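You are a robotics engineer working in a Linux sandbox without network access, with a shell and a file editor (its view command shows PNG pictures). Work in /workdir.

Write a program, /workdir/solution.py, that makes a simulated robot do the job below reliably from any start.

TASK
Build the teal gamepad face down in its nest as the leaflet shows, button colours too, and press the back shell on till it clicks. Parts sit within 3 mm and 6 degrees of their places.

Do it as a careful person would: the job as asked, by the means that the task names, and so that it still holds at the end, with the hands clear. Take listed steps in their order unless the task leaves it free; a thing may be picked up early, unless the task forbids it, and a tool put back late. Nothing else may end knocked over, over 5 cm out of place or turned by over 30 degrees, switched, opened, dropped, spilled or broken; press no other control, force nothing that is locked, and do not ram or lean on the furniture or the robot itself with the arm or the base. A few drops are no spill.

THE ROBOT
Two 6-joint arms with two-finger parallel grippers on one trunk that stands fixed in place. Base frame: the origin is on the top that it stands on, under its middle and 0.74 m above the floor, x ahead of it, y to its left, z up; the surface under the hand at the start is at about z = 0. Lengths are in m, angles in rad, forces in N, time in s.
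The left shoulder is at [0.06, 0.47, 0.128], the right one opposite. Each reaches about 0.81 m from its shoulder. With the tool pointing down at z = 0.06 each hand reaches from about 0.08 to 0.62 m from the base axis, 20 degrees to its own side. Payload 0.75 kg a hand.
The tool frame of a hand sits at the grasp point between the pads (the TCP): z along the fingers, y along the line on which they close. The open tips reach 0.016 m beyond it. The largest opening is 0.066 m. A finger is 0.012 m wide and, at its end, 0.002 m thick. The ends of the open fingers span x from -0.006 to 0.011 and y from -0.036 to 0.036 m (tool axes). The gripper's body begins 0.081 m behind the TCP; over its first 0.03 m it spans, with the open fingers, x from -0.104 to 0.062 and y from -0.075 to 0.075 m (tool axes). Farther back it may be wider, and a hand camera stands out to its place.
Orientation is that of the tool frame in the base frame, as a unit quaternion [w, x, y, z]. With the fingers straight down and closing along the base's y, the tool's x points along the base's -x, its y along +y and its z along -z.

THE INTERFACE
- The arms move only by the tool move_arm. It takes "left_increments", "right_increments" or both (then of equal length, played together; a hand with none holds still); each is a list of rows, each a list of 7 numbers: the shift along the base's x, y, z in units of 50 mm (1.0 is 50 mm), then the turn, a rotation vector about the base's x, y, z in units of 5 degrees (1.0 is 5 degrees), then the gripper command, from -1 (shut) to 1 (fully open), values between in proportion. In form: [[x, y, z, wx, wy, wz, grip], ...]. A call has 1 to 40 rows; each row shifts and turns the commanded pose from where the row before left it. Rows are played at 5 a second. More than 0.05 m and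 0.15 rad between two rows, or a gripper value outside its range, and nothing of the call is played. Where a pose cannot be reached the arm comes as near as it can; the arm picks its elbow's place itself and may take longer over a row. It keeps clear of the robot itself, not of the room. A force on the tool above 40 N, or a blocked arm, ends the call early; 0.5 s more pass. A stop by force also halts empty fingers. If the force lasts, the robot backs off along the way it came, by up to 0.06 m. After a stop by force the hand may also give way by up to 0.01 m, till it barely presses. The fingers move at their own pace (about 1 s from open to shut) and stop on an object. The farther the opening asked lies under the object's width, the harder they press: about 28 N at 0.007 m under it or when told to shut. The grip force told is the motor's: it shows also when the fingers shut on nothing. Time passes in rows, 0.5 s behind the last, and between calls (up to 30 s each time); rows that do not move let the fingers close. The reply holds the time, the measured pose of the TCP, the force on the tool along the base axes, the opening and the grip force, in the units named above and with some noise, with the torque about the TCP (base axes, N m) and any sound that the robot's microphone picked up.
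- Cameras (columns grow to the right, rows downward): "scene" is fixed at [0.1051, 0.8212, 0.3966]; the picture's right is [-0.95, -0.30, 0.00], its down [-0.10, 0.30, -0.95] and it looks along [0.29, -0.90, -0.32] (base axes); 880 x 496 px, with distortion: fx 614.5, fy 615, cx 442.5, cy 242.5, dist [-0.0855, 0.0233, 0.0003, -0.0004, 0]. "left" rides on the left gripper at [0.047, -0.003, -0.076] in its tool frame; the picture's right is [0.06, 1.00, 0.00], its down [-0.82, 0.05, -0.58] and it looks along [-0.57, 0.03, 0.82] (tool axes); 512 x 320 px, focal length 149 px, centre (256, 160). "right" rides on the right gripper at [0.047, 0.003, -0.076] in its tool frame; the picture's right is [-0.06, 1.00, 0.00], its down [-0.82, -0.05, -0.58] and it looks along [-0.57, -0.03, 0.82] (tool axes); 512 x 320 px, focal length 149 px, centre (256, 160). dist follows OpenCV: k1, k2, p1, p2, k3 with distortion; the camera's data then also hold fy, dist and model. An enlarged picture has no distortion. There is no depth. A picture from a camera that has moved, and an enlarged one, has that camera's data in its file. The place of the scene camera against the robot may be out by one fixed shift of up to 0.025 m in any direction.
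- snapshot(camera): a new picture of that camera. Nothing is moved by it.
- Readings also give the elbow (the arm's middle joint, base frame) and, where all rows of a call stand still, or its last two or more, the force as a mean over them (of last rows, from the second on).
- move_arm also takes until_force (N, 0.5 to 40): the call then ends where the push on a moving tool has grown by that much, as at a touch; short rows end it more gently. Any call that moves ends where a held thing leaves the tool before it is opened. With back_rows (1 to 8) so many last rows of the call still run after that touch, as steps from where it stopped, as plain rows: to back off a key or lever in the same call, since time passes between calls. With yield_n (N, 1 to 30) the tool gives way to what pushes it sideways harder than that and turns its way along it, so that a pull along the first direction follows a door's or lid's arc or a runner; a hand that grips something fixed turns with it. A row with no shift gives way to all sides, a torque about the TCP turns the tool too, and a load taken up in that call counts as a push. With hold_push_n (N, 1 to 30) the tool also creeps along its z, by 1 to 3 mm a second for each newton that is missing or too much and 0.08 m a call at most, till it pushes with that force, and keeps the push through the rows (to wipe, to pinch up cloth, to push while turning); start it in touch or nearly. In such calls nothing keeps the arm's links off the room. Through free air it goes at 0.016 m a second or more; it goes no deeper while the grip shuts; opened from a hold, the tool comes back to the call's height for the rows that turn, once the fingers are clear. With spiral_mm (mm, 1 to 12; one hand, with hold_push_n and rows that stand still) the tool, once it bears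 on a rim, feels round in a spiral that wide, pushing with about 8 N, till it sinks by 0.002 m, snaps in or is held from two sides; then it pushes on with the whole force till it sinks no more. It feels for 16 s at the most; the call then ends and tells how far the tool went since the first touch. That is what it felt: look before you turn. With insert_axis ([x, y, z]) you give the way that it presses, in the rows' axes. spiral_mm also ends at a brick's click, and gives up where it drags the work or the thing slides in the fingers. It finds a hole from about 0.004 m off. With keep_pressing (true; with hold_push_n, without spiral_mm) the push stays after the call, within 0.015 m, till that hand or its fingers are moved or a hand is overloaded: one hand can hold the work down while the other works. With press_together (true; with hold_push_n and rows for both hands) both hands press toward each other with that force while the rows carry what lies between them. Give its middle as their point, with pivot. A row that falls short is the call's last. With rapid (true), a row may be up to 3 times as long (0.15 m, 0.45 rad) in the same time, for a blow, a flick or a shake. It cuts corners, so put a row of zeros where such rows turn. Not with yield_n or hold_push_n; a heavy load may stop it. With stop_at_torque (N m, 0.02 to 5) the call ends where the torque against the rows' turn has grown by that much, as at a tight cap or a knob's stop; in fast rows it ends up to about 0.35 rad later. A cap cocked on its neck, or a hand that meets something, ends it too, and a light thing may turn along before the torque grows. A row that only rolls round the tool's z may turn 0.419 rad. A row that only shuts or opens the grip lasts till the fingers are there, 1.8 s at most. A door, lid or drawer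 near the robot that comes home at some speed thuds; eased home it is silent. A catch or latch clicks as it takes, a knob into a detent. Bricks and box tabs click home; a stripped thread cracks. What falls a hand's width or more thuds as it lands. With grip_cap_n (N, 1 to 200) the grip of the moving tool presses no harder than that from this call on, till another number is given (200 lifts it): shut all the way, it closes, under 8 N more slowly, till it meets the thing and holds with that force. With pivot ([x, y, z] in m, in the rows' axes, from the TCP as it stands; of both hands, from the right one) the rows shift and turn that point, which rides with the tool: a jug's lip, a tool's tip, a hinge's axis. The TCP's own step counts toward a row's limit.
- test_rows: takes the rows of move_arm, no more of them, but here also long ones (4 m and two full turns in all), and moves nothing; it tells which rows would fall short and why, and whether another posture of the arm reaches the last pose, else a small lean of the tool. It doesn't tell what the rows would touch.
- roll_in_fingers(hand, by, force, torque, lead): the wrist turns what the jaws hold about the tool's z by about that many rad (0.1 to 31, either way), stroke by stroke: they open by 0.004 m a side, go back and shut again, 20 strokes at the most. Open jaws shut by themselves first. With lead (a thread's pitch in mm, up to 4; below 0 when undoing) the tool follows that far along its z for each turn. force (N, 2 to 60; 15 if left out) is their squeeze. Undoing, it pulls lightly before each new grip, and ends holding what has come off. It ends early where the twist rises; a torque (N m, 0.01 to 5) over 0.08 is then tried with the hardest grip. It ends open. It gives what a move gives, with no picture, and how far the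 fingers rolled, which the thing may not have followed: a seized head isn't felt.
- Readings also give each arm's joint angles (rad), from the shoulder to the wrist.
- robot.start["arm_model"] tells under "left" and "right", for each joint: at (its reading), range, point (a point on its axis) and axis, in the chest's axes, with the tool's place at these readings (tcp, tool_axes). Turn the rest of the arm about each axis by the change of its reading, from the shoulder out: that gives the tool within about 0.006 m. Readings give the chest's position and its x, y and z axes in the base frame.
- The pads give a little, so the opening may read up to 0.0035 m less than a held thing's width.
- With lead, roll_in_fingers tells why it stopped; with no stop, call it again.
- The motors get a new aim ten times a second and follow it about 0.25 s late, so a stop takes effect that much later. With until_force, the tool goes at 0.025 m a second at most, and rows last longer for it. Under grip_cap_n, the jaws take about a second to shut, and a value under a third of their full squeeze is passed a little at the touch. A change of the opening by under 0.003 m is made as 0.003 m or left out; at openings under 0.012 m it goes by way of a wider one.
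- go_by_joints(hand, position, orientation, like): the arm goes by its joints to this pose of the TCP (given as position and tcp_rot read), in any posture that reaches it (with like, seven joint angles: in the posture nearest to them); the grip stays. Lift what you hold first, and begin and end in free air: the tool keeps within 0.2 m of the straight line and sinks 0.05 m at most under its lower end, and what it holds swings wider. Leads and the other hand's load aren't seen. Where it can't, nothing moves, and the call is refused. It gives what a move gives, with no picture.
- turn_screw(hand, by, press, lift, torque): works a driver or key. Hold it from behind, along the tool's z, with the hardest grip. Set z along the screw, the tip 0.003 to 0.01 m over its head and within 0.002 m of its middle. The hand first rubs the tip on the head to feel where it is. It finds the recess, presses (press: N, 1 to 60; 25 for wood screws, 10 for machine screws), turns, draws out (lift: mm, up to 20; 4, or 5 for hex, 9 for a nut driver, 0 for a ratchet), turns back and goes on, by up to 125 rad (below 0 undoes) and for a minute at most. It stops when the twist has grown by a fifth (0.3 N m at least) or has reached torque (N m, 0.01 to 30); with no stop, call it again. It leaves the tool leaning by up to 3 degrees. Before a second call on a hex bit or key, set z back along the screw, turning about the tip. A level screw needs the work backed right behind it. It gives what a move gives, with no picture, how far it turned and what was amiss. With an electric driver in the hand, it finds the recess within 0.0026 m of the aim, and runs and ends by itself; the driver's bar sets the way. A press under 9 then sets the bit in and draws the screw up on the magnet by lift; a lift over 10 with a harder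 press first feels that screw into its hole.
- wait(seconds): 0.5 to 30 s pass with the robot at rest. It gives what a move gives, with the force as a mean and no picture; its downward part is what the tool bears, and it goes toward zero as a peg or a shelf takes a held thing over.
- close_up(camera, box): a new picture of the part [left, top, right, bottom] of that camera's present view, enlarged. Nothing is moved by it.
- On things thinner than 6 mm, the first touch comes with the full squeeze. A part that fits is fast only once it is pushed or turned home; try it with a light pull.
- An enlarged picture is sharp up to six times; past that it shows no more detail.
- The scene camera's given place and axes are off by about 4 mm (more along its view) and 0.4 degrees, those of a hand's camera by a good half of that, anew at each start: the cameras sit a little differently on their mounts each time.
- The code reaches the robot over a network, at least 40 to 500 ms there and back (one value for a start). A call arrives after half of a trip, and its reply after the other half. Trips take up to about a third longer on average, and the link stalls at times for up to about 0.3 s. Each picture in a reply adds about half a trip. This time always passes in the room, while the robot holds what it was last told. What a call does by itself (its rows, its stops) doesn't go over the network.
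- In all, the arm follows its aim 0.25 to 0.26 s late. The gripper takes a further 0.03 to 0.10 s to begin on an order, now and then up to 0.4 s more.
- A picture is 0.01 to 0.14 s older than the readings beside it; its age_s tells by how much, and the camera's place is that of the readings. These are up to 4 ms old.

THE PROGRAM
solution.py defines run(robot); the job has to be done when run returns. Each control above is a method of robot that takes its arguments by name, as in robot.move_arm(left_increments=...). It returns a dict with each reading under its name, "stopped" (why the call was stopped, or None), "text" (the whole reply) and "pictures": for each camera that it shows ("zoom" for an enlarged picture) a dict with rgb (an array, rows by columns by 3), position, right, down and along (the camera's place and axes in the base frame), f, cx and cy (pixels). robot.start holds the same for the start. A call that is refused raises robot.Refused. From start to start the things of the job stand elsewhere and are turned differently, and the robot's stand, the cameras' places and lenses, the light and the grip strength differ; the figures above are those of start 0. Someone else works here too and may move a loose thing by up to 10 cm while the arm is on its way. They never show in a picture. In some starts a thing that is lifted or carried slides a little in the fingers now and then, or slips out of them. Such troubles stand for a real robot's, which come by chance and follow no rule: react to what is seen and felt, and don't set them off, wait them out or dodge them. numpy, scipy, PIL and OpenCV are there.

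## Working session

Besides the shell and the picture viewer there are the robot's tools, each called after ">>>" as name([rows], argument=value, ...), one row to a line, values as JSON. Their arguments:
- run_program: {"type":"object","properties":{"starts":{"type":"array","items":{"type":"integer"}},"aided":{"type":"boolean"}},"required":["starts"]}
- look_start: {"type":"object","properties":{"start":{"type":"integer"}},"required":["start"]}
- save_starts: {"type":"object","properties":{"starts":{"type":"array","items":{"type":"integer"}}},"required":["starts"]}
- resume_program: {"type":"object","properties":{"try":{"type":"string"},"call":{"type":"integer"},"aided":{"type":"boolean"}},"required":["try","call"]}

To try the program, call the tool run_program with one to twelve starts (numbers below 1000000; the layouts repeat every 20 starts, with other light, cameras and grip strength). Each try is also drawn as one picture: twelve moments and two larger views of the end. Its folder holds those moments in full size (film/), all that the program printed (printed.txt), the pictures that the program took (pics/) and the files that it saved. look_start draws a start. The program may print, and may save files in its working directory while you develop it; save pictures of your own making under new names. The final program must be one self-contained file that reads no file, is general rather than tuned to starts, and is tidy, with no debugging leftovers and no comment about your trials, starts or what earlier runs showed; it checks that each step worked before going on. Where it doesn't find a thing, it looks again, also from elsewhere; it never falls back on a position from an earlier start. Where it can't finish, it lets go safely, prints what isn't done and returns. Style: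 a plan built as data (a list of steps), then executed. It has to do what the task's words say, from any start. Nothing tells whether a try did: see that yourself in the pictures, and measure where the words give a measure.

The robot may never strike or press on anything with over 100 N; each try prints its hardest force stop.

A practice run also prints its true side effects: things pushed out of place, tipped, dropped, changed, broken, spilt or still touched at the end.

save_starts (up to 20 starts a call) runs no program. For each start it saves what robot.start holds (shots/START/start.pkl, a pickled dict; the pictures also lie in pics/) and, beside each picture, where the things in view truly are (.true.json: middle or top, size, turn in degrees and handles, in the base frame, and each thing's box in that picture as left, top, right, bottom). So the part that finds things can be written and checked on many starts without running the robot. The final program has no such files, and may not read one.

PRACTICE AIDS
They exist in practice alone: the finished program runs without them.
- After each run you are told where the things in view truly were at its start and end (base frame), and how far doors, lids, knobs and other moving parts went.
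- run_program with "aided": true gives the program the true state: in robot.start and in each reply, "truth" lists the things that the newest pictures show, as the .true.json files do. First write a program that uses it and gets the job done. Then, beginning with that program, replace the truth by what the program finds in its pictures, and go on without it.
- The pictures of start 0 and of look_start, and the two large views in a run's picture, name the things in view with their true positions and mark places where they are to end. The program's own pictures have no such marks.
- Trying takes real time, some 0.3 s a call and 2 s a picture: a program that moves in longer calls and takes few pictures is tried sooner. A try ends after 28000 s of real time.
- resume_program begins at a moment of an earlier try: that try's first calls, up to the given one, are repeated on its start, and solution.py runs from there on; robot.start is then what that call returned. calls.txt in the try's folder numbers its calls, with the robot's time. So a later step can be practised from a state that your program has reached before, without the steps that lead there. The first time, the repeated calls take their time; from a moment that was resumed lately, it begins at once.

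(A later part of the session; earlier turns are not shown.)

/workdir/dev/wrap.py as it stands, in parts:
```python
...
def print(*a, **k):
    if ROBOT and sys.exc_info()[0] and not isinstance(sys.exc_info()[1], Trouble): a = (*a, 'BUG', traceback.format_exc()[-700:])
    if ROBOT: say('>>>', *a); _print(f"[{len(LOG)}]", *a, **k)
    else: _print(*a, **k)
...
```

```bash
cd /workdir; ls runs/040_start1006 | head; python3 - <<'E'
import json,glob
for f in sorted(glob.glob('shots/1006/pics/*.true.json'))[:3]:
    d=json.load(open(f))
    for t in (d if isinstance(d,list) else d.get('things',d)):
        if 'batt' in json.dumps(t)[:60]: print(f, t)
E
sed -n 1,365p src/p3_vision.py
```

```text
calls.txt
dbg
dev.txt
film
film.png
keep.pkl
log.pkl
looks.pkl
pics
printed.txt
shots/1006/pics/000_left.true.json {'name': 'flat battery', 'centre': [0.295, -0.215, 0.011], 'size': [0.05, 0.03, 0.009], 'yaw': -90.0, 'tilt': 0, 'foot_top_z': [0.006, 0.015], 'box': [50, 67, 84, 85]}
shots/1006/pics/000_right.true.json {'name': 'flat battery', 'centre': [0.295, -0.215, 0.011], 'size': [0.05, 0.03, 0.009], 'yaw': -90.0, 'tilt': 0, 'foot_top_z': [0.006, 0.015], 'box': [177, 48, 214, 74]}
shots/1006/pics/000_scene.true.json {'name': 'flat battery', 'centre': [0.295, -0.215, 0.011], 'size': [0.05, 0.03, 0.009], 'yaw': -90.0, 'tilt': 0, 'foot_top_z': [0.006, 0.015], 'box': [569, 348, 608, 386]}


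# ------------------------------------------------------------------------------- vision

def widened(mask, pixels):
    return cv2.dilate(mask.astype(np.uint8), np.ones((2 * int(pixels) + 1,) * 2, np.uint8)) > 0


class View:
    """A picture with its camera's pose, and the things that may hide others in it."""

    def __init__(self, picture, camera, balance, fingers):
        self.rgb = picture["rgb"].astype(np.float32) * balance.astype(np.float32)
        self.f, self.centre = picture["f"], np.array([picture["cx"], picture["cy"]])
        self.size = np.array(self.rgb.shape[1::-1])
        self.camera = camera
        self.fingers = self.covers = fingers        # lists of (solids, pose)
        self.ignored = np.zeros(self.rgb.shape[:2], bool)
        self.blurs = {}

    def among(self, things):
        """The same view, knowing of these things as well."""
        def shows(points):
            pixels = self.project(points)
            return (pixels.max(0) > 0).all() and (pixels.min(0) < self.size).all()

        view = copy(self)
        view.covers = self.fingers + [([s for s in solids if shows(apply(pose, s.points))], pose) for solids, pose in things]
        return view

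    def project(self, points):
        local = apply(inv(self.camera), points)
        return local[..., :2] / np.maximum(local[..., 2:], 1.0) * self.f + self.centre

    def scale_at(self, point):
        """Pixels per mm."""
        return self.f / max((point - self.camera[:3, 3]) @ self.camera[:3, 2], 1.0)

    def point_at(self, pixel, height):
        """Where the line of sight through a pixel meets a level plane."""
        ray = self.camera[:3, :3] @ np.r_[(np.asarray(pixel) - self.centre) / self.f, 1]
        return self.camera[:3, 3] + ray * (height - self.camera[2, 3]) / min(ray[2], -1e-3)

    def inside(self, pixels, margin=2):
        return ((pixels > margin) & (pixels < self.size - margin)).all(-1)

    def sample(self, pixels, blur=0, image=None):
        if image is None:
            if blur not in self.blurs:
                self.blurs[blur] = cv2.GaussianBlur(self.rgb, (0, 0), blur) if blur else self.rgb
            image = self.blurs[blur]
        at = (pixels - 0.5).astype(np.float32)
        return cv2.remap(image, at[..., 0], at[..., 1], cv2.INTER_LINEAR, borderMode=cv2.BORDER_REPLICATE)

    def blocked(self, points, things, near=0.0, far=1.0):
        """Which lines of sight meet one of the things between these fractions of the way."""
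        hit = np.zeros(len(points), bool)
        for solids, pose in things:
            eye = apply(inv(pose), self.camera[:3, 3])
            rays = apply(inv(pose), points) - eye
            for solid in solids:
                enter, leave = solid.span(eye, rays)
                hit |= (enter < leave) & (enter < far) & (leave > near)
        return hit

    def silhouette(self, solids, pose, shrink=1.0, corner=(0, 0), shape=None, whole=False):
        """A picture that is 1 where the coloured pieces (or all of them) show."""
        image = np.zeros(shape or self.rgb.shape[:2], np.uint8)
        points = [apply(pose, solid.points) for solid in solids]
        eye = self.camera[:3, 3]
        order = sorted(range(len(solids)), key=lambda k: -norm(points[k].mean(0) - eye))
        for k in order:
            pixels = np.clip(self.project(points[k]) / shrink - corner - 0.5, -4000, 4000)
            hull = cv2.convexHull(np.round(pixels * 8).astype(np.int32))
            cv2.fillConvexPoly(image, hull, int(whole or solids[k].coloured), shift=3)
        return image

    def covered(self):
        mask = np.zeros(self.rgb.shape[:2], np.uint8)
        for solids, pose in self.fingers:
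            mask |= self.silhouette(solids, pose, whole=True)
        return widened(mask, 1) | self.ignored

    def share(self, model, pose):
        """How much of a thing is in the picture and not hidden by others."""
        points = apply(pose, model.surface)
        return (self.inside(self.project(points)) & ~self.blocked(points, self.covers, far=0.99)).mean()

    def ink(self, lines):
        """How deep the dark marks are that these lines of points cross."""
        patch = cv2.blur(self.sample(self.project(lines)).mean(2) + 1, (1, 5))
        brim = np.minimum(np.maximum.accumulate(patch, 1), np.maximum.accumulate(patch[:, ::-1], 1)[:, ::-1])
        return np.mean(np.percentile((1 - patch / brim).mean(1), (40, 55, 70)))

    def right_way_round(self, model, pose, may_be_flipped):
        """The pose of a symmetric thing, turned so that its print lies where it shows, or else on its far face."""
        def ink(candidate):
            return self.ink(apply(candidate, model.print_lines))

        if model.print_lines is None:
            return pose
        flip = pose_of(model.middle) @ turned(X, 180) @ pose_of(-model.middle)
        facing = pose if apply(inv(pose), self.camera[:3, 3])[2] > 0 else pose @ flip
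        facing = max(facing @ turned(Z, [0, 180]), key=ink)
        return facing @ flip if may_be_flipped and ink(facing) < model.least_ink else facing

    def grain(self, blur):
        """For each pixel, the doubled direction of the edge there as a vector of length 0 to 1."""
        image = 16 * np.sqrt(cv2.GaussianBlur(self.rgb, (0, 0), blur))
        dx, dy = (cv2.Sobel(image, -1, *order, scale=blur / 8) for order in ((1, 0), (0, 1)))
        xx, yy, xy = ((a * b).sum(2) for a, b in ((dx, dx), (dy, dy), (dx, dy)))
        return np.dstack([xx - yy, 2 * xy]) * (~self.covered() / (xx + yy + 20))[..., None]

    def likeness(self, model):
        """From -1 to 1 for each pixel: how much it looks like the model's colour."""
        rgb = cv2.GaussianBlur(self.rgb, (0, 0), 0.8)
        hue, saturation, value = cv2.split(cv2.cvtColor(rgb, cv2.COLOR_RGB2HSV))
        free = ~self.covered()
        if model.colour in ("dark", "light"):
            window = 5 * model.radius * self.scale_at(self.point_at(self.size / 2, 0))
            shrink = min(1, 21 / window)
            plain = np.where(free & (saturation < 0.3), value, np.median(value[free])).clip(0, 255).astype(np.uint8)
            ground = cv2.medianBlur(cv2.resize(plain, None, fx=shrink, fy=shrink, interpolation=cv2.INTER_AREA), 21)
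            ratio = np.log((value + 5) / (cv2.resize(ground, tuple(self.size)) + 5.0))
            score = (-ratio - 0.25) / 0.2 if model.colour == "dark" else (ratio - 0.12) / 0.1
            score = np.minimum(score, (0.2 * value + 12 - saturation * value) / 5)
        else:
            middle, tolerance, least = model.colour
            least = max(least, min(np.percentile(saturation[free], 25), 0.2) + 0.09)    # the bench has a tint of its own
            score = np.minimum((tolerance - abs((hue - middle + 180) % 360 - 180)) / 4, (saturation - least) / 0.06)
            score = np.minimum(score, (saturation * value - 10) / 4)
        return np.where(free, np.clip(score, -1, 1), 0).astype(np.float32)


def visible_edges(model, pose, view):
    """The model's edge samples that the view shows, and for each a direction across it.

    A crease, with both its faces in view, shows by its shading alone; next to the outline it is left out.
    """
    edges = model.edges.copy()
    sight = apply(inv(pose), view.camera[:3, 3]) - edges["at"]
    facing = np.array([(edges[face] * unit(sight)).sum(1) for face in ("upper", "lower")])
    (upper, lower), crease = facing > 0, edges["ridge"] & (facing > 0.12).all(0)
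    edges["key"][crease], edges["signed"][crease] = LIGHT, False
    keep = crease | (upper != lower) & (upper | ((edges["upper"] * edges["lower"]).sum(1) > -0.99))
    edges, upper, sight = edges[keep], upper[keep], sight[keep]
    across = np.cross(edges["along"], np.where(upper[:, None], edges["upper"], -edges["lower"]))
    aside = unit(np.cross(edges["along"], sight))
    aside *= np.sign((aside * across).sum(1, keepdims=True))
    beside = apply(pose, edges["at"] + 0.3 * aside + 0.8 * unit(sight))
    keep = view.inside(view.project(beside), 3)
    keep &= ~view.blocked(beside, [(model.solids, pose)] + view.covers)
    keep &= ~view.blocked(apply(pose, edges["at"] - 0.5 * aside + 1.5 * unit(sight)), view.covers)
    if model.colour == "dark":
        behind = view.blocked(apply(pose, edges["at"] + aside), [(model.solids, pose)] + view.fingers, far=9)
        keep &= ~(behind & edges["signed"])
    return edges[keep], aside[keep]


def match_edges(edges, aside, pose, view, reach):
    """For each edge sample: its normal in the picture, the edge found along it, its strength, and the light there."""
    pixels = view.project(apply(pose, edges["at"]))
    along = unit(view.project(apply(pose, edges["at"] + 0.1 * edges["along"])) - pixels)
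    normal = np.c_[-along[:, 1], along[:, 0]]
    normal *= np.sign(((view.project(apply(pose, edges["at"] + 0.1 * aside)) - pixels) * normal).sum(1))[:, None]
    pace = max(0.5, reach / 10)
    offsets = np.arange(-np.ceil(reach / pace) - 3, np.ceil(reach / pace) + 4) * pace
    line = pixels[:, None] + normal[:, None] * offsets[:, None]
    profile = sum(view.sample(line + k * pace * along[:, None], int(pace)) for k in (-3, 0, 3)) / 3
    light = profile.mean((1, 2))
    profile = (profile * edges["key"][:, None]).sum(2) / np.clip(light / 90, 0.45, 1)[:, None]
    fall = profile[:, :-4] - profile[:, 4:]
    fall = np.where(edges["signed"][:, None], fall, abs(fall))
    offsets = offsets[2:-2]
    peak = (fall[:, 1:-1] >= fall[:, :-2]) & (fall[:, 1:-1] > fall[:, 2:])
    merit = peak * np.sqrt(np.maximum(fall[:, 1:-1], 0)) * np.exp(-0.5 * (offsets[1:-1] / reach) ** 2)
    best, rows = merit.argmax(1) + 1, np.arange(len(edges))
    before, top, after = (fall[rows, best + k] for k in (-1, 0, 1))
    offset = offsets[best] + pace * 0.5 * (before - after) / np.minimum(before - 2 * top + after, -1e-6)
    strength = np.clip((top - 3) / 9, 0, 1) * (merit.max(1) > 0)
    return normal, pixels + normal * np.clip(offset, -2 * reach, 2 * reach)[:, None], strength, light


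FINE = (2.5, 1.5, 1, 0.6, 0.5)      # reaches of a fit that starts close
WHITE, BLACK = 170, 6               # levels: dimmer cameras are brightened to the one, no edge shows under the other
INDEPENDENT = 15                    # neighbouring edge samples err alike, so all together count as this many


@dataclass
class Fit:
    pose: np.ndarray
    quality: float = 0.0    # the share of the edges in view that were found where the model has them
    count: int = 0          # edge samples in view
    score: float = 0.0      # the quality, together with how well the colour fits

    @property
    def found(self):
        return self.quality * self.count


def belief(pose, shift, turn, axes=np.eye(3)):
    """A prior on a pose: spreads in mm and degrees, along and about the given axes (columns)."""
    weights = np.zeros((6, 6))
    weights[:3, :3] = axes.T / np.broadcast_to(shift, 3)[:, None]
    weights[3:, 3:] = axes.T / np.radians(np.broadcast_to(turn, 3))[:, None]
    return pose, weights.T @ weights


def refine(model, pose, view, reaches, prior):
    """Fit the model's edges to a view, looking as far (mm) as each reach says in turn."""
    expected, firmness = prior
    for reach in reaches:
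        edges, aside = visible_edges(model, pose, view)
        if len(edges) < 8:
            return Fit(pose)
        scale = view.scale_at(apply(pose, model.middle))
        span = max(2.0, reach * scale)
        normal, target, strength, light = match_edges(edges, aside, pose, view, span)
        spread = max(0.5, span / 5)
        for _ in range(5):
            points = apply(pose, edges["at"])
            miss = ((target - view.project(points)) * normal).sum(1)
            local = apply(inv(view.camera), points)
            slope = np.c_[normal, -(normal * local[:, :2]).sum(1) / local[:, 2]] * view.f / local[:, 2:]
            slope = slope @ view.camera[:3, :3].T
            slope = np.c_[slope, np.cross(points - pose[:3, 3], slope)]
            weight = strength / (1 + (miss / spread) ** 2) / spread ** 2 * min(1, INDEPENDENT / len(edges))
            pull = slope.T @ (weight * miss) - firmness @ gap(pose, expected)
            pose = moved(pose, np.linalg.solve(firmness + slope.T @ (slope * weight[:, None]), pull))
    found = np.minimum(1, 2 * strength) * (abs(miss) < max(0.8, 0.2 * scale))
    due = np.maximum(found, np.where(light < BLACK, 0.25, 1))
    return Fit(pose, found.sum() / due.sum(), len(edges))


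def overlap(model, pose, view, likeness, area):
    """How well the model accounts for a patch of its colour with this area, from 0 to 1."""
    shape = view.silhouette(model.solids, pose) > 0
    around = widened(shape, max(3, 4 * view.scale_at(apply(pose, model.middle)))) & ~shape
    inside, outside = ((region & (likeness > 0)).sum() / max(1, (region & (likeness != 0)).sum()) for region in (shape, around))
    return inside * (1 - outside) * min(1, 3 * shape.sum() / area)


def slide(model, poses, view, likeness, reach):
    """Slide each pose on its level, by up to `reach`, onto matching pixels; the best come first."""
    middle = np.mean([apply(pose, model.middle) for pose in poses], axis=0)
    scale = view.scale_at(middle)
    shrink = max(1.0, model.radius * scale / 32)
    small = cv2.resize(likeness, None, fx=1 / shrink, fy=1 / shrink, interpolation=cv2.INTER_AREA)
    play = int(reach * scale / shrink) + 1
    half = int(1.6 * model.radius * scale / shrink) + 2
    results = []
    for pose in poses:
        centre = apply(pose, model.middle)
        pixel = view.project(centre)
        corner = np.round(pixel / shrink) - half
        shape = view.silhouette(model.solids, pose, shrink, corner, (2 * half, 2 * half)).astype(np.float32)
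        window = cv2.warpAffine(small, np.c_[np.eye(2), play - corner], (2 * (half + play),) * 2,
                                flags=cv2.INTER_NEAREST, borderValue=-0.3)
        _, score, _, best = cv2.minMaxLoc(cv2.matchTemplate(window, shape, cv2.TM_CCORR))
        shift = view.point_at(pixel + (np.array(best) - play) * shrink, centre[2]) - centre
        results.append((score, pose_of(shift) @ pose))
    return [pose for _, pose in sorted(results, key=lambda result: -result[0])]


def snap(model, poses, view, grain, reach):
    """Slide each pose on its level, by up to `reach`, onto edges that run like its own; the best come first."""
    results = []
    for pose in poses:
        edges, _ = visible_edges(model, pose, view)
        edges = edges[::len(edges) // 100 + 1]
        shifts = grid(*[np.linspace(-reach, reach, 2 * int(min(14, reach / 0.6)) + 1)] * 2)
        at = apply(pose, edges["at"])
        x, y = unit(view.project(apply(pose, edges["at"] + 0.1 * edges["along"])) - view.project(at)).T
        if len(edges) >= 8:
            scores = (view.sample(view.project(at + shifts[:, None]), image=grain) * np.c_[y * y - x * x, -2 * x * y]).sum(2)
            results.append((scores.mean(1).max(), pose_of(shifts[scores.mean(1).argmax()]) @ pose))
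    return [pose for _, pose in sorted(results, key=lambda result: -result[0])]


def track(model, view, prior, reach, poses=None):
    """The best fit of a thing that should be within `reach` of the prior's pose, or of one of the poses."""
    expected, firmness = prior
    grain = view.grain(max(1.0, 0.3 * view.scale_at(apply(expected, model.middle))))
    starts = [(expected, FINE[3:]), (expected, FINE[1:])]
    starts += [(pose, FINE[1:]) for pose in snap(model, [expected] if poses is None else poses, view, grain, reach)[:3]]

    def merit(fit):
        step = gap(fit.pose, expected)
        return fit.quality - 0.03 * np.sqrt(step @ firmness @ step)

    return max((refine(model, pose, view, reaches, prior) for pose, reaches in starts), key=merit)


def settled(model, fit, view):
    """The fit with the thing standing level, unless the view shows that it leans."""
    axis, spot = fit.pose[:3, 2], pose_of(model.spot)
    upright = moved(fit.pose @ spot, np.r_[0, 0, 0, np.cross(axis, Z * np.sign(axis[2]))]) @ inv(spot)
    steady = refine(model, upright, view, FINE[1:], belief(upright, 3, (0.3, 0.3, 8)))
    return replace(fit, pose=steady.pose) if abs(axis[2]) > 0.92 and steady.found > 0.88 * fit.found else fit


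def blobs(likeness):
    """The middles (pixels) and areas of the patches that match."""
    _, _, stats, middles = cv2.connectedComponentsWithStats((likeness > 0).astype(np.uint8))
    return [(middle + 0.5, area) for middle, area in zip(middles[1:], stats[1:, cv2.CC_STAT_AREA]) if area >= 12]


def leaning(model, pose, degrees):
    """The pose tipped about the middle of the model's colour, in eight directions."""
    spot = pose_of(model.spot)
    return [moved(pose @ spot, np.r_[0, 0, 0, turn, 0]) @ inv(spot) for turn in circle(np.radians(degrees), corners=8)]


def detect(model, view, guesses_at, shift, turn, lean=0, landings_at=None):
    """Fits of the model to the patches of its colour in a view, the best first.

    `guesses_at` gives, for a pixel, groups of poses in which the thing might lie there. Where none
    fits well, it may stand on an edge and `lean` by about so many degrees, or lie as `landings_at` gives.
    """
    scale = view.scale_at(view.point_at(view.size / 2, 0))
    closing = cv2.getStructuringElement(cv2.MORPH_ELLIPSE, (int(0.07 * model.radius * scale) * 2 + 1,) * 2)
    likeness = cv2.morphologyEx(view.likeness(model), cv2.MORPH_CLOSE, closing)
    grain = view.grain(max(1.0, 0.35 * scale))
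    by_colour = 0.15 if model.colour == "dark" else 0.5      # shadows and gloss blur the shape of a dark thing
    coarse = [reach for reach in (6, 4, *FINE) if reach < model.radius / 4]

    def judged(pose, reaches, handicap, area):
        fit = refine(model, pose, view, reaches, belief(pose, shift, turn))
        strayed = max(0, abs(gap(fit.pose, pose)[2]) / shift[2] - 1.5)
        fit.score = (1 - by_colour) * fit.quality + by_colour * overlap(model, fit.pose, view, likeness, area)
        fit.score -= handicap + 0.05 * strayed
        fit.score *= min(1, view.share(model, fit.pose) + 0.05 + model.radius / 200)
        return fit

    fits = []
    for pixel, area in blobs(likeness):
        size = area / view.scale_at(view.point_at(pixel, 15)) ** 2 / model.area
        if not 0.05 < size < 4:
            continue
        tried = []
        for handicap, poses in guesses_at(pixel):
            for group in halves(slide(model, poses, view, likeness, 0.6 * model.radius)):
                for reach in (0.25, 0.1):
                    group = slide(model, group[:max(3, len(group) // 2)], view, likeness, reach * model.radius)
                tried.append(judged(group[0], coarse, handicap, area))
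                for pose in snap(model, group[:3], view, grain, min(9, 0.6 * model.radius))[:1]:
                    tried.append(judged(pose, FINE if model.radius > 40 else FINE[2:], handicap, area))
        if landings_at and tried and size > 0.15:
            landings = slide(model, landings_at(pixel), view, likeness, 0.3 * model.radius)
            tried += [judged(pose, coarse, 0.05, area) for pose in landings[:10 + len(landings) // 60]]
        best = best_of(tried)
        if lean and best.score > 0.45 and best.quality < 0.8:
            best = best_of([best] + [judged(pose, coarse[-4:], 0.05, area) for pose in leaning(model, best.pose, lean)])
        fits.append(best)
    return sorted((fit for fit in fits if fit.count), key=lambda fit: -fit.score)


def best_of(fits):
    return max(fits, key=lambda fit: fit.score, default=Fit(np.eye(4)))


def halves(poses):
    """The poses that head as the first one does, and those that head the other way."""
    groups = [[pose for pose in poses if (pose[:3, 0] @ poses[0][:3, 0] > 0) == alike] for alike in (True, False)]
    return [group for group in groups if group]
```

```bash
cd /workdir/dev; cat dvm.py | head -30; grep -n "print_lines\|least_ink" ../src/p2_models.py; python3 dvm.py 3 040_start1006:413 040_start1006:416 040_start1006:446 040_start1006:459 040_start1006:490 040_start1006:r413
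```

```text
"""dvm.py COLS RUN:call[_k] ... raw with prefix r"""
from lv import *
from replay import _print
ims=[]
for a in sys.argv[2:]:
    run,c=a.split(':'); run=run if '_' in run else [d for d in sorted(os.listdir('/workdir/runs')) if d.endswith('start'+run)][-1]
    raw=c[0]=='r'; c=c.lstrip('r'); c,k=(c.split('_')+['0'])[:2]; c=int(c)
    f=f'/workdir/runs/{run}/dbg/{c:04d}_{k}.jpg'
    if os.path.exists(f) and not raw: ims.append(cv2.imread(f))
    elif c in looks(run): B,v=state(run,c); ims.append(draw(v,[],text=str(c)))
    else: _print('no',c)
sheet(ims,int(sys.argv[1]))
11:    print_lines: object = None  # lines of points across the print that tells a symmetric thing's sides apart
12:    least_ink: float = 0.0      # a face with less is blank
```

View /workdir/v/a.png

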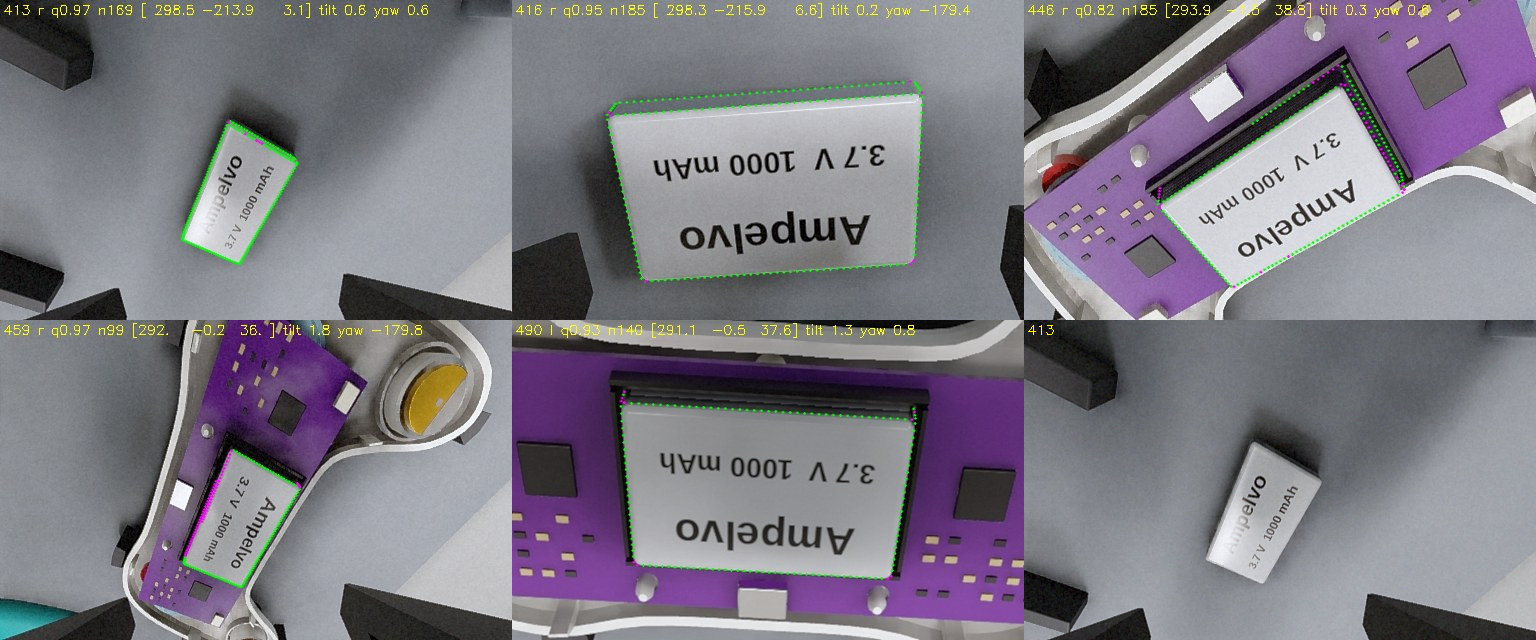

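```bash
cd /workdir; cat src/p2_models.py
```

```text
# ------------------------------------------------------------------------------- models

@dataclass(eq=False)
class Model:
    """The shape and looks of a thing, with its origin in the middle of its underside."""
    solids: list
    edges: np.ndarray
    colour: object = None       # (hue, hue tolerance, least saturation), "dark" or "light"
    print_lines: object = None  # lines of points across the print that tells a symmetric thing's sides apart
    least_ink: float = 0.0      # a face with less is blank

    def __post_init__(self):
        self.points = np.vstack([solid.points for solid in self.solids])
        self.middle = (self.points.min(0) + self.points.max(0)) / 2
        self.radius = np.linalg.norm(self.points - self.middle, axis=1).max()
        self.surface = np.vstack([self.points, self.edges["at"][::4]])
        self.footing = np.vstack([self.middle + (self.points[::len(self.points) // 40 + 1] - self.middle) * k for k in (0.3, 0.65, 1)])
        tinted = np.vstack([solid.points for solid in self.solids if solid.coloured])
        self.spot = (tinted.min(0) + tinted.max(0)) / 2     # the middle of the coloured pieces
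        self.area = ConvexHull(tinted[:, :2]).volume

    def corners(self, pose, spare):
        """Points around the thing, for framing a picture."""
        low, high = self.points.min(0) - spare * (X + Y), self.points.max(0) + spare * (X + Y)
        return apply(pose, np.vstack([grid((low[0], high[0]), (low[1], high[1]), z) for z in (low[2], high[2])]))


BOARD_HALF = np.array([130.0, 310.0])
BOARD_TOP, PEDESTAL_TOP, STAND_TOP = 6.0, 14.0, 32.0
FLOOR, RIM, PCB_SEAT, TAB_TOP = 27.0, 35.0, 36.0, 44.0
LID_SEAT = 36.5                             # where the back shell rests until it is pressed home
PCB_THICK, FRAME_TOP, STICK_LENGTH, STEM_LENGTH = 1.6, 5.55, 25.0, 9.0
LABEL = np.array([-7.0, 0.0, 17.55])        # the middle of the label on the back shell
CLUSTER, CROSS_HOLE = np.array([0.0, 48.0]), np.array([0.0, -48.0])
BUTTON_HOLES = {"far": (13, 48), "left": (0, 61), "near": (-13, 48), "right": (0, 35)}
CUPS = [(-51, 65), (-51, -65)]
HALF_OUTLINE = np.array([
    (24.11, 0), (24.16, 11.57), (24.65, 24.49), (26.72, 34.36), (28.64, 45.34), (26.87, 56.14),
    (22.04, 64.51), (13.03, 71.19), (-0.87, 76.2), (-14.76, 78.94), (-32.63, 81.66), (-50.55, 82.71),
    (-61.41, 81.74), (-68.88, 78.06), (-74.04, 68.67), (-70.37, 59.32), (-62.05, 52.3), (-51.92, 46.98),
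    (-42.18, 41.08), (-35.6, 33.44), (-34.3, 22.49), (-33.99, 10.58), (-34.17, 0)])
BUTTON_COLOURS = {"red": ((200, 25, 25), (0, 14, 0.55)), "yellow": ((230, 180, 10), (47, 12, 0.6)),
                  "blue": ((20, 80, 200), (219, 16, 0.55)), "green": ((25, 160, 65), (138, 20, 0.5))}
TEAL = (177, 14, 0.45)


def gamepad_outline(corners):
    loop = np.vstack([HALF_OUTLINE, HALF_OUTLINE[-2:0:-1] * [1, -1], HALF_OUTLINE[:1]])
    length = np.r_[0, np.cumsum(np.linalg.norm(np.diff(loop, axis=0), axis=1))]
    return CubicSpline(length, loop, bc_type="periodic")(np.arange(corners) * length[-1] / corners)


def gamepad_pieces(levels):
    """A body with the gamepad's outline, as a waist and two handles of three pieces each."""
    outline = gamepad_outline(160)
    rings = rings_of(outline, [(inset + 0.4, z) for inset, z in levels])
    x, y = outline.T
    regions = [abs(y) < 25]
    for out in (y, -y):
        regions += [(out > 21) & (out < 38), (out > 34) & (x > -43), (out > 34) & (x < -38)]
    return [Solid(rings[:, region]) for region in regions]


def front_shell_model():
    """The front shell; its frame is also the work board's, with z = 0 on the bench."""
    holes = [circle(5.6, centre, 24) for centre in BUTTON_HOLES.values()]
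    holes += [circle(10.2, (-17, y), 32) for y in (20, -20)] + [plus_sign(13.27, 4.77, CROSS_HOLE)]
    edges = [marking(hole[::-1], FLOOR, LIGHT, 2) for hole in holes]
    edges.append(marking(gamepad_outline(220), RIM, LIGHT, 3))
    return Model(gamepad_pieces([(0, FLOOR - 3), (0, FLOOR)]), np.concatenate(edges), "light")


def shell_fittings():
    """What stands on the front shell's floor, and the nest around it."""
    def wall(outline, thickness, top):
        rings = rings_of(outline, [(0, FLOOR), (thickness, FLOOR), (0, top), (thickness, top)])
        return [Solid(rings[:, [k - 1, k]]) for k in range(len(outline))]

    solids = wall(gamepad_outline(56), 2.2, RIM) + [prism(circle(2, CLUSTER, 8), FLOOR, 35.5),
                                                   prism(circle(3, (-25.5, 0), 8), FLOOR, PCB_SEAT)]
    for side in (1, -1):
        solids += wall(circle(13.5, (-51, 65 * side), 12), 1.8, 33)
        solids += [prism(circle(3.5, (13, 24 * side), 8), FLOOR, PCB_SEAT),
                   prism(circle(2, (13, 24 * side), 8), PCB_SEAT, 43)]
        for half, (x, y), low, high in [((1, 4), (25, 43), FLOOR, TAB_TOP), ((4, 1.5), (-21, 76), FLOOR, TAB_TOP),
                                        ((3.5, 2.5), (-44.5, 46), FLOOR, TAB_TOP), ((3, 6), (32, 45), 0, 33),
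                                        ((8, 3.5), (-24, 84), 0, 33), ((3, 5.5), (-78, 68), 0, 33)]:
            solids.append(prism(rectangle(*half, (x, y * side)), low, high))
    return solids


def board_fittings():
    """The work board with its handles, the pads' pedestals and the main board's stands."""
    solids = [prism(rectangle(*BOARD_HALF), 0, BOARD_TOP)]
    solids += [prism(rectangle(54, 5, (0, y)), BOARD_TOP, 44) for y in (300, -300)]
    solids += [prism(circle(12, (-45, y), 12), BOARD_TOP, PEDESTAL_TOP) for y in (190, 250)]
    solids += [prism(rectangle(23, 4, (80, y)), BOARD_TOP, STAND_TOP) for y in (-140, -230)]
    return solids


def button_model(name):
    rgb, colour = BUTTON_COLOURS[name]
    levels = [(2.6, 0), (1.52, 1.2), (1.52, 9), (0.06, 9), (0.06, 13)]
    solids = [Solid(rings_of(circle(7, corners=24), part)) for part in (levels[:3], levels[3:])]
    return Model(solids, edges_of(circle(7), levels, colour_key(rgb), ridges=[4], spacing=0.8), colour)


def cross_model(lifted):
    """A disc on four arms; the arms stand out from their shadow only once it is lifted."""
    solids = [prism(circle(15, corners=24), 9, 13), prism(rectangle(12.75, 4.25), 0, 9),
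              prism(rectangle(4.25, 12.75), 0, 9), prism(circle(2, corners=12), 13, 17)]
    nub = edges_of(circle(2, corners=20), [(0, 13), (0, 16)], LIGHT, signed=False, spacing=0.6)
    edges = [edges_of(circle(15, corners=72), [(0, 9), (0, 13)], LIGHT, ridges=[1], signed=False), nub[nub["at"][:, 2] < 16]]
    if lifted:
        edges.append(edges_of(plus_sign(12.73, 4.23), [(0, 0.3), (0, 9)], -LIGHT, spacing=0.5))
    return Model(solids, np.concatenate(edges), "dark")


def pad_model():
    """Its top is known by the dark line inside the rim."""
    key = colour_key((140, 190, 215)) + LIGHT / 2
    hole = circle(2.5, corners=20)[::-1]
    edges = [edges_of(circle(17.5, corners=72), [(0, 0), (0, 3)], key, ridges=[0, 1]),
             marking(hole, 3.1, key), turned_over(marking(hole, 0, key))]
    rim = rings_of(circle(16.4, corners=120), [(inset, 3) for inset in np.linspace(0, 2.4, 13)]).swapaxes(0, 1)
    return Model([prism(circle(17.5, corners=24), 0, 3)], np.concatenate(edges), (196, 12, 0.17), rim, 0.002)


def motor_model():
    """A steel can under a brass weight that lies toward x."""
    key = colour_key((190, 140, 30))
    angle = np.radians(np.linspace(-103.5, 103.5, 21))
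    weight = 8.8 * np.c_[np.cos(angle), np.sin(angle)]
    can = [(1, 0), (0, 1), (0, 15), (1, 16)]
    edges = [edges_of(circle(11, corners=48), can, LIGHT, ridges=[0, 2, 3], signed=False),
             edges_of(weight, [(0, 16.6), (0, 20.8)], key, ridges=[1], spacing=0.9),
             marking(circle(1.1, corners=10)[::-1], 21.1, key)]
    solids = [Solid(rings_of(circle(11, corners=24), can), False), prism(weight, 16.6, 20.8)]
    return Model(solids, np.concatenate(edges), (41, 14, 0.5))


def main_board_model():
    """The main board, with z = 0 on its underside; the thumbsticks hang below."""
    key = colour_key((105, 30, 135))
    plate, frame = rectangle(24, 60), rectangle(17.4, 27.4, (-4.5, 0))
    edges = [edges_of(plate, [(0, 0), (0, PCB_THICK)], key, spacing=2.5),
             edges_of(frame, [(0, PCB_THICK), (0, FRAME_TOP)], -key, spacing=2.5)]
    solids = [prism(plate, 0, PCB_THICK)]
    walls = rings_of(frame, [(0, PCB_THICK), (2, PCB_THICK), (0, FRAME_TOP), (0.7, FRAME_TOP)])
    solids += [Solid(walls[:, [k - 1, k]], False) for k in range(4)]
    for side in (1, -1):
        edges += [marking(circle(2.2, (19, 24 * side), 10)[::-1], PCB_THICK, key),
                  marking(rectangle(5, 5, (-4, 41 * side))[::-1], PCB_THICK + 0.5, key, 2.5),
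                  turned_over(marking(circle(2.2, (19, 24 * side), 10)[::-1], 0, key)),
                  turned_over(marking(circle(8.5, (-11, 20 * side), 24)[::-1], STICK_LENGTH - 1, key, 2.5))]
        solids += [prism(rectangle(2.5, 3.5, (-19.5, 54 * side)), PCB_THICK, 5, False),
                   prism(rectangle(5, 5, (-4, 41 * side)), PCB_THICK, PCB_THICK + 0.5, False),
                   prism(rectangle(8, 8, (-11, 20 * side)), -7, 0, False),
                   prism(circle(8.5, (-11, 20 * side), 12), -STICK_LENGTH, -21, False),
                   prism(circle(4, (-11, 20 * side), 8), -21, -7, False)]
    solids.append(prism(rectangle(3.5, 5, (21, 0)), PCB_THICK, 4.8, False))
    return Model(solids, np.concatenate(edges), (282, 24, 0.2))


def battery_model():
    """Only its broad faces look light; the sides mirror the bench. The maker's name lies on top, toward x."""
    outline = rectangle(14.8, 24.75)
    edges = edges_of(outline, [(0, 0.8), (0, 8.5)], LIGHT, ridges=[0, 1], signed=False)
    solids = [prism(rectangle(15, 25), 0.8, 8.2, False), prism(outline, 8.2, 9), prism(outline, 0, 0.8)]
    name = grid(np.linspace(3, 11, 17), np.linspace(-16, 16, 120), 9).reshape(17, 120, 3).swapaxes(0, 1)
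    return Model(solids, edges, "light", name, 0.02)


def back_shell_model():
    key = colour_key((10, 150, 145))
    profile = [(0.4, 0), (0.4, 7), (1.5, 11.4), (3.4, 14.5), (6.6, 17.1), (10.5, 18)]
    edges = [edges_of(gamepad_outline(160), profile, key, spacing=4),
             marking(rectangle(9.47, 20.57, LABEL[:2])[::-1], LABEL[2], key, 2)]
    return Model(gamepad_pieces(profile), np.concatenate(edges), TEAL)


LEAFLET_LEAN = turned(Y, -62)
DIAMOND = np.array([230.0, 51.0, 0.0])      # the middle of the four buttons in the second panel
DIAMOND_SPOTS = {"far": (8, -2), "left": (1.1, 9.9), "near": (-7.5, 1.5), "right": (-1.5, -9.5)}


def leaflet_model():
    """The sheet, with x up along it from the middle of its foot, known by its view from above."""
    drawing = pose_of((64, -101, 0)) @ np.diag([0.667, 0.667, 1, 1])
    edges = [marking(0.667 * gamepad_outline(120) + drawing[:2, 3], 0, -LIGHT, 3),
             marking(rectangle(150, 210, (150, 0)), 0, LIGHT, 12)]
    return Model([Solid(apply(drawing, solid.points)) for solid in gamepad_pieces([(0, -1), (0, 0)])],
                 np.concatenate(edges), (172, 16, 0.45))


def leaflet_stand():
    return [Solid(np.vstack([grid((0, 300), (-210, 210), -0.5), grid((91,), (-210, 210), -170)]))]


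def finger_points(opening, side, backs):
    """Corners of one finger at these distances from its tip, in the hand's frame.

    That frame has the tool's axes, and its origin midway between the very tips.
    """
    return np.array([[(x, side * (opening / 2 + y), -back) for x, y in
                      [(4.6 + 0.215 * back, 0.085 * back), (4.6 + 0.215 * back, 1.8 + 0.41 * back),
                       (-4.6 - 0.335 * back, 1.8 + 0.5 * back), (-4.6 - 0.335 * back, 0.085 * back)]]
                     for back in backs])


@lru_cache(None)
def fingers_model(opening):
    """Both fingers, with the edges near their tips that stand out against the bench."""
    samples, solids = [], []
    for side in (1, -1):
        tip, low, high, root = finger_points(opening, side, (0, 22, 35, 88))
        solids += [Solid([tip, root]), prism(rectangle(22, 24, (-7, side * (opening / 2 + 38))), -80, -46)]
        for start, end in [(tip[3], tip[0]), (tip[1], low[1]), (high[3], tip[3])]:
            samples += [(start + (end - start) * k, -side * unit(end - start), X - Z, -X + Z, -LIGHT, True, False)
                        for k in np.linspace(0.12, 0.88, 16)]
    return Model(solids, np.array(samples, EDGE))
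```

```bash
cd /workdir; cp -r src dev/src_040; awk 'length>120{print FILENAME":"FNR": "length}' src/*.py | wc -l;  awk 'length>120{print FILENAME":"FNR":"$0}' src/*.py; which black pyflakes flake8 ruff pylint 2>/dev/null
```

```text
22
src/p2_models.py:19:        self.footing = np.vstack([self.middle + (self.points[::len(self.points) // 40 + 1] - self.middle) * k for k in (0.3, 0.65, 1)])
src/p2_models.py:115:    edges = [edges_of(circle(15, corners=72), [(0, 9), (0, 13)], LIGHT, ridges=[1], signed=False), nub[nub["at"][:, 2] < 16]]
src/p3_vision.py:28:        view.covers = self.fingers + [([s for s in solids if shows(apply(pose, s.points))], pose) for solids, pose in things]
src/p3_vision.py:129:            least = max(least, min(np.percentile(saturation[free], 25), 0.2) + 0.09)    # the bench has a tint of its own
src/p3_vision.py:239:    inside, outside = ((region & (likeness > 0)).sum() / max(1, (region & (likeness != 0)).sum()) for region in (shape, around))
src/p3_vision.py:275:            scores = (view.sample(view.project(at + shifts[:, None]), image=grain) * np.c_[y * y - x * x, -2 * x * y]).sum(2)
src/p5_planning.py:97:    azimuth, lean, aside = (a.ravel() for a in np.meshgrid(np.arange(-180, 180, 15), np.arange(-50, 31, 5), (6, 13, 20)))
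src/p5_planning.py:134:        seen = [arm.chain.forward(angles + settings[arm][0]) @ settings[arm][1] @ pose for arm, angles, pose in sightings]
src/p5_planning.py:288:    cost = (lean / 32) ** 2 + 20 * hands[..., 2, 1] ** 2 + 5 * np.maximum(0, 0.95 - angles[..., 2]) + abs(angles[..., 5]) / 4
src/p5_planning.py:366:            costs = np.minimum(costs, totals.min(1) + tightness(terrain.clearance(starts @ grasps[best], min(grip.width + 8, WIDEST))))
src/p5_planning.py:390:        """For each place and heading: the part resting there in this attitude, and whether it has a flat top to itself."""
src/p6_bench.py:21:        things = [(self.pole, np.eye(4)), (self.shell_model.solids + self.shell_fittings + self.board_fittings, self.shell)]
src/p6_bench.py:24:        return things + [self.body_of(part) for part in self.parts.values() if part is not without and part.pose is not None]
src/p6_bench.py:40:            things.append(([Solid(np.vstack([grid((135, 400), (-350, 350)), grid((235, 400), (-350, 350), 270)]))], self.shell))
src/p6_bench.py:89:        return view.among(self.nest() + [self.body_of(other) for other in others if other.seated or other.model.radius > 50])
src/p6_bench.py:181:            fits = [fit for fit in self.spot(candidate, view) if norm(apply(fit.pose, candidate.model.middle) - place) < reach]
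src/p6_bench.py:186:        rivals = [other for other in self.kinds() if other.model is not model and other.model.radius + model.radius < 36]
src/p7_job.py:23:        self.unproven = []          # (arm, hand pose) of the present step's grasps that have not brought a part anywhere
src/p7_job.py:55:            options = [(*choose_viewpoint(arm, point, distance, slant, bearing, terrain), arm) for arm in arms or self.arms]
src/p7_job.py:84:                    floor = view.sample(view.project(apply(fit.pose, grid(range(-2, 10, 2), range(-8, 9, 2), FLOOR)))[None])
src/p7_job.py:100:            fits.append(refine(fingers_model(arm.opening), np.eye(4), view, (6, 4, 2, 1, 0.5, 0.5), belief(np.eye(4), 3, 0.2)))
src/p7_job.py:203:        return sum(0.6 + 2 * (np.trace(hand[:3, :3].T @ tried[:3, :3]) > 2.6) for other, tried in self.unproven if other is arm)
```

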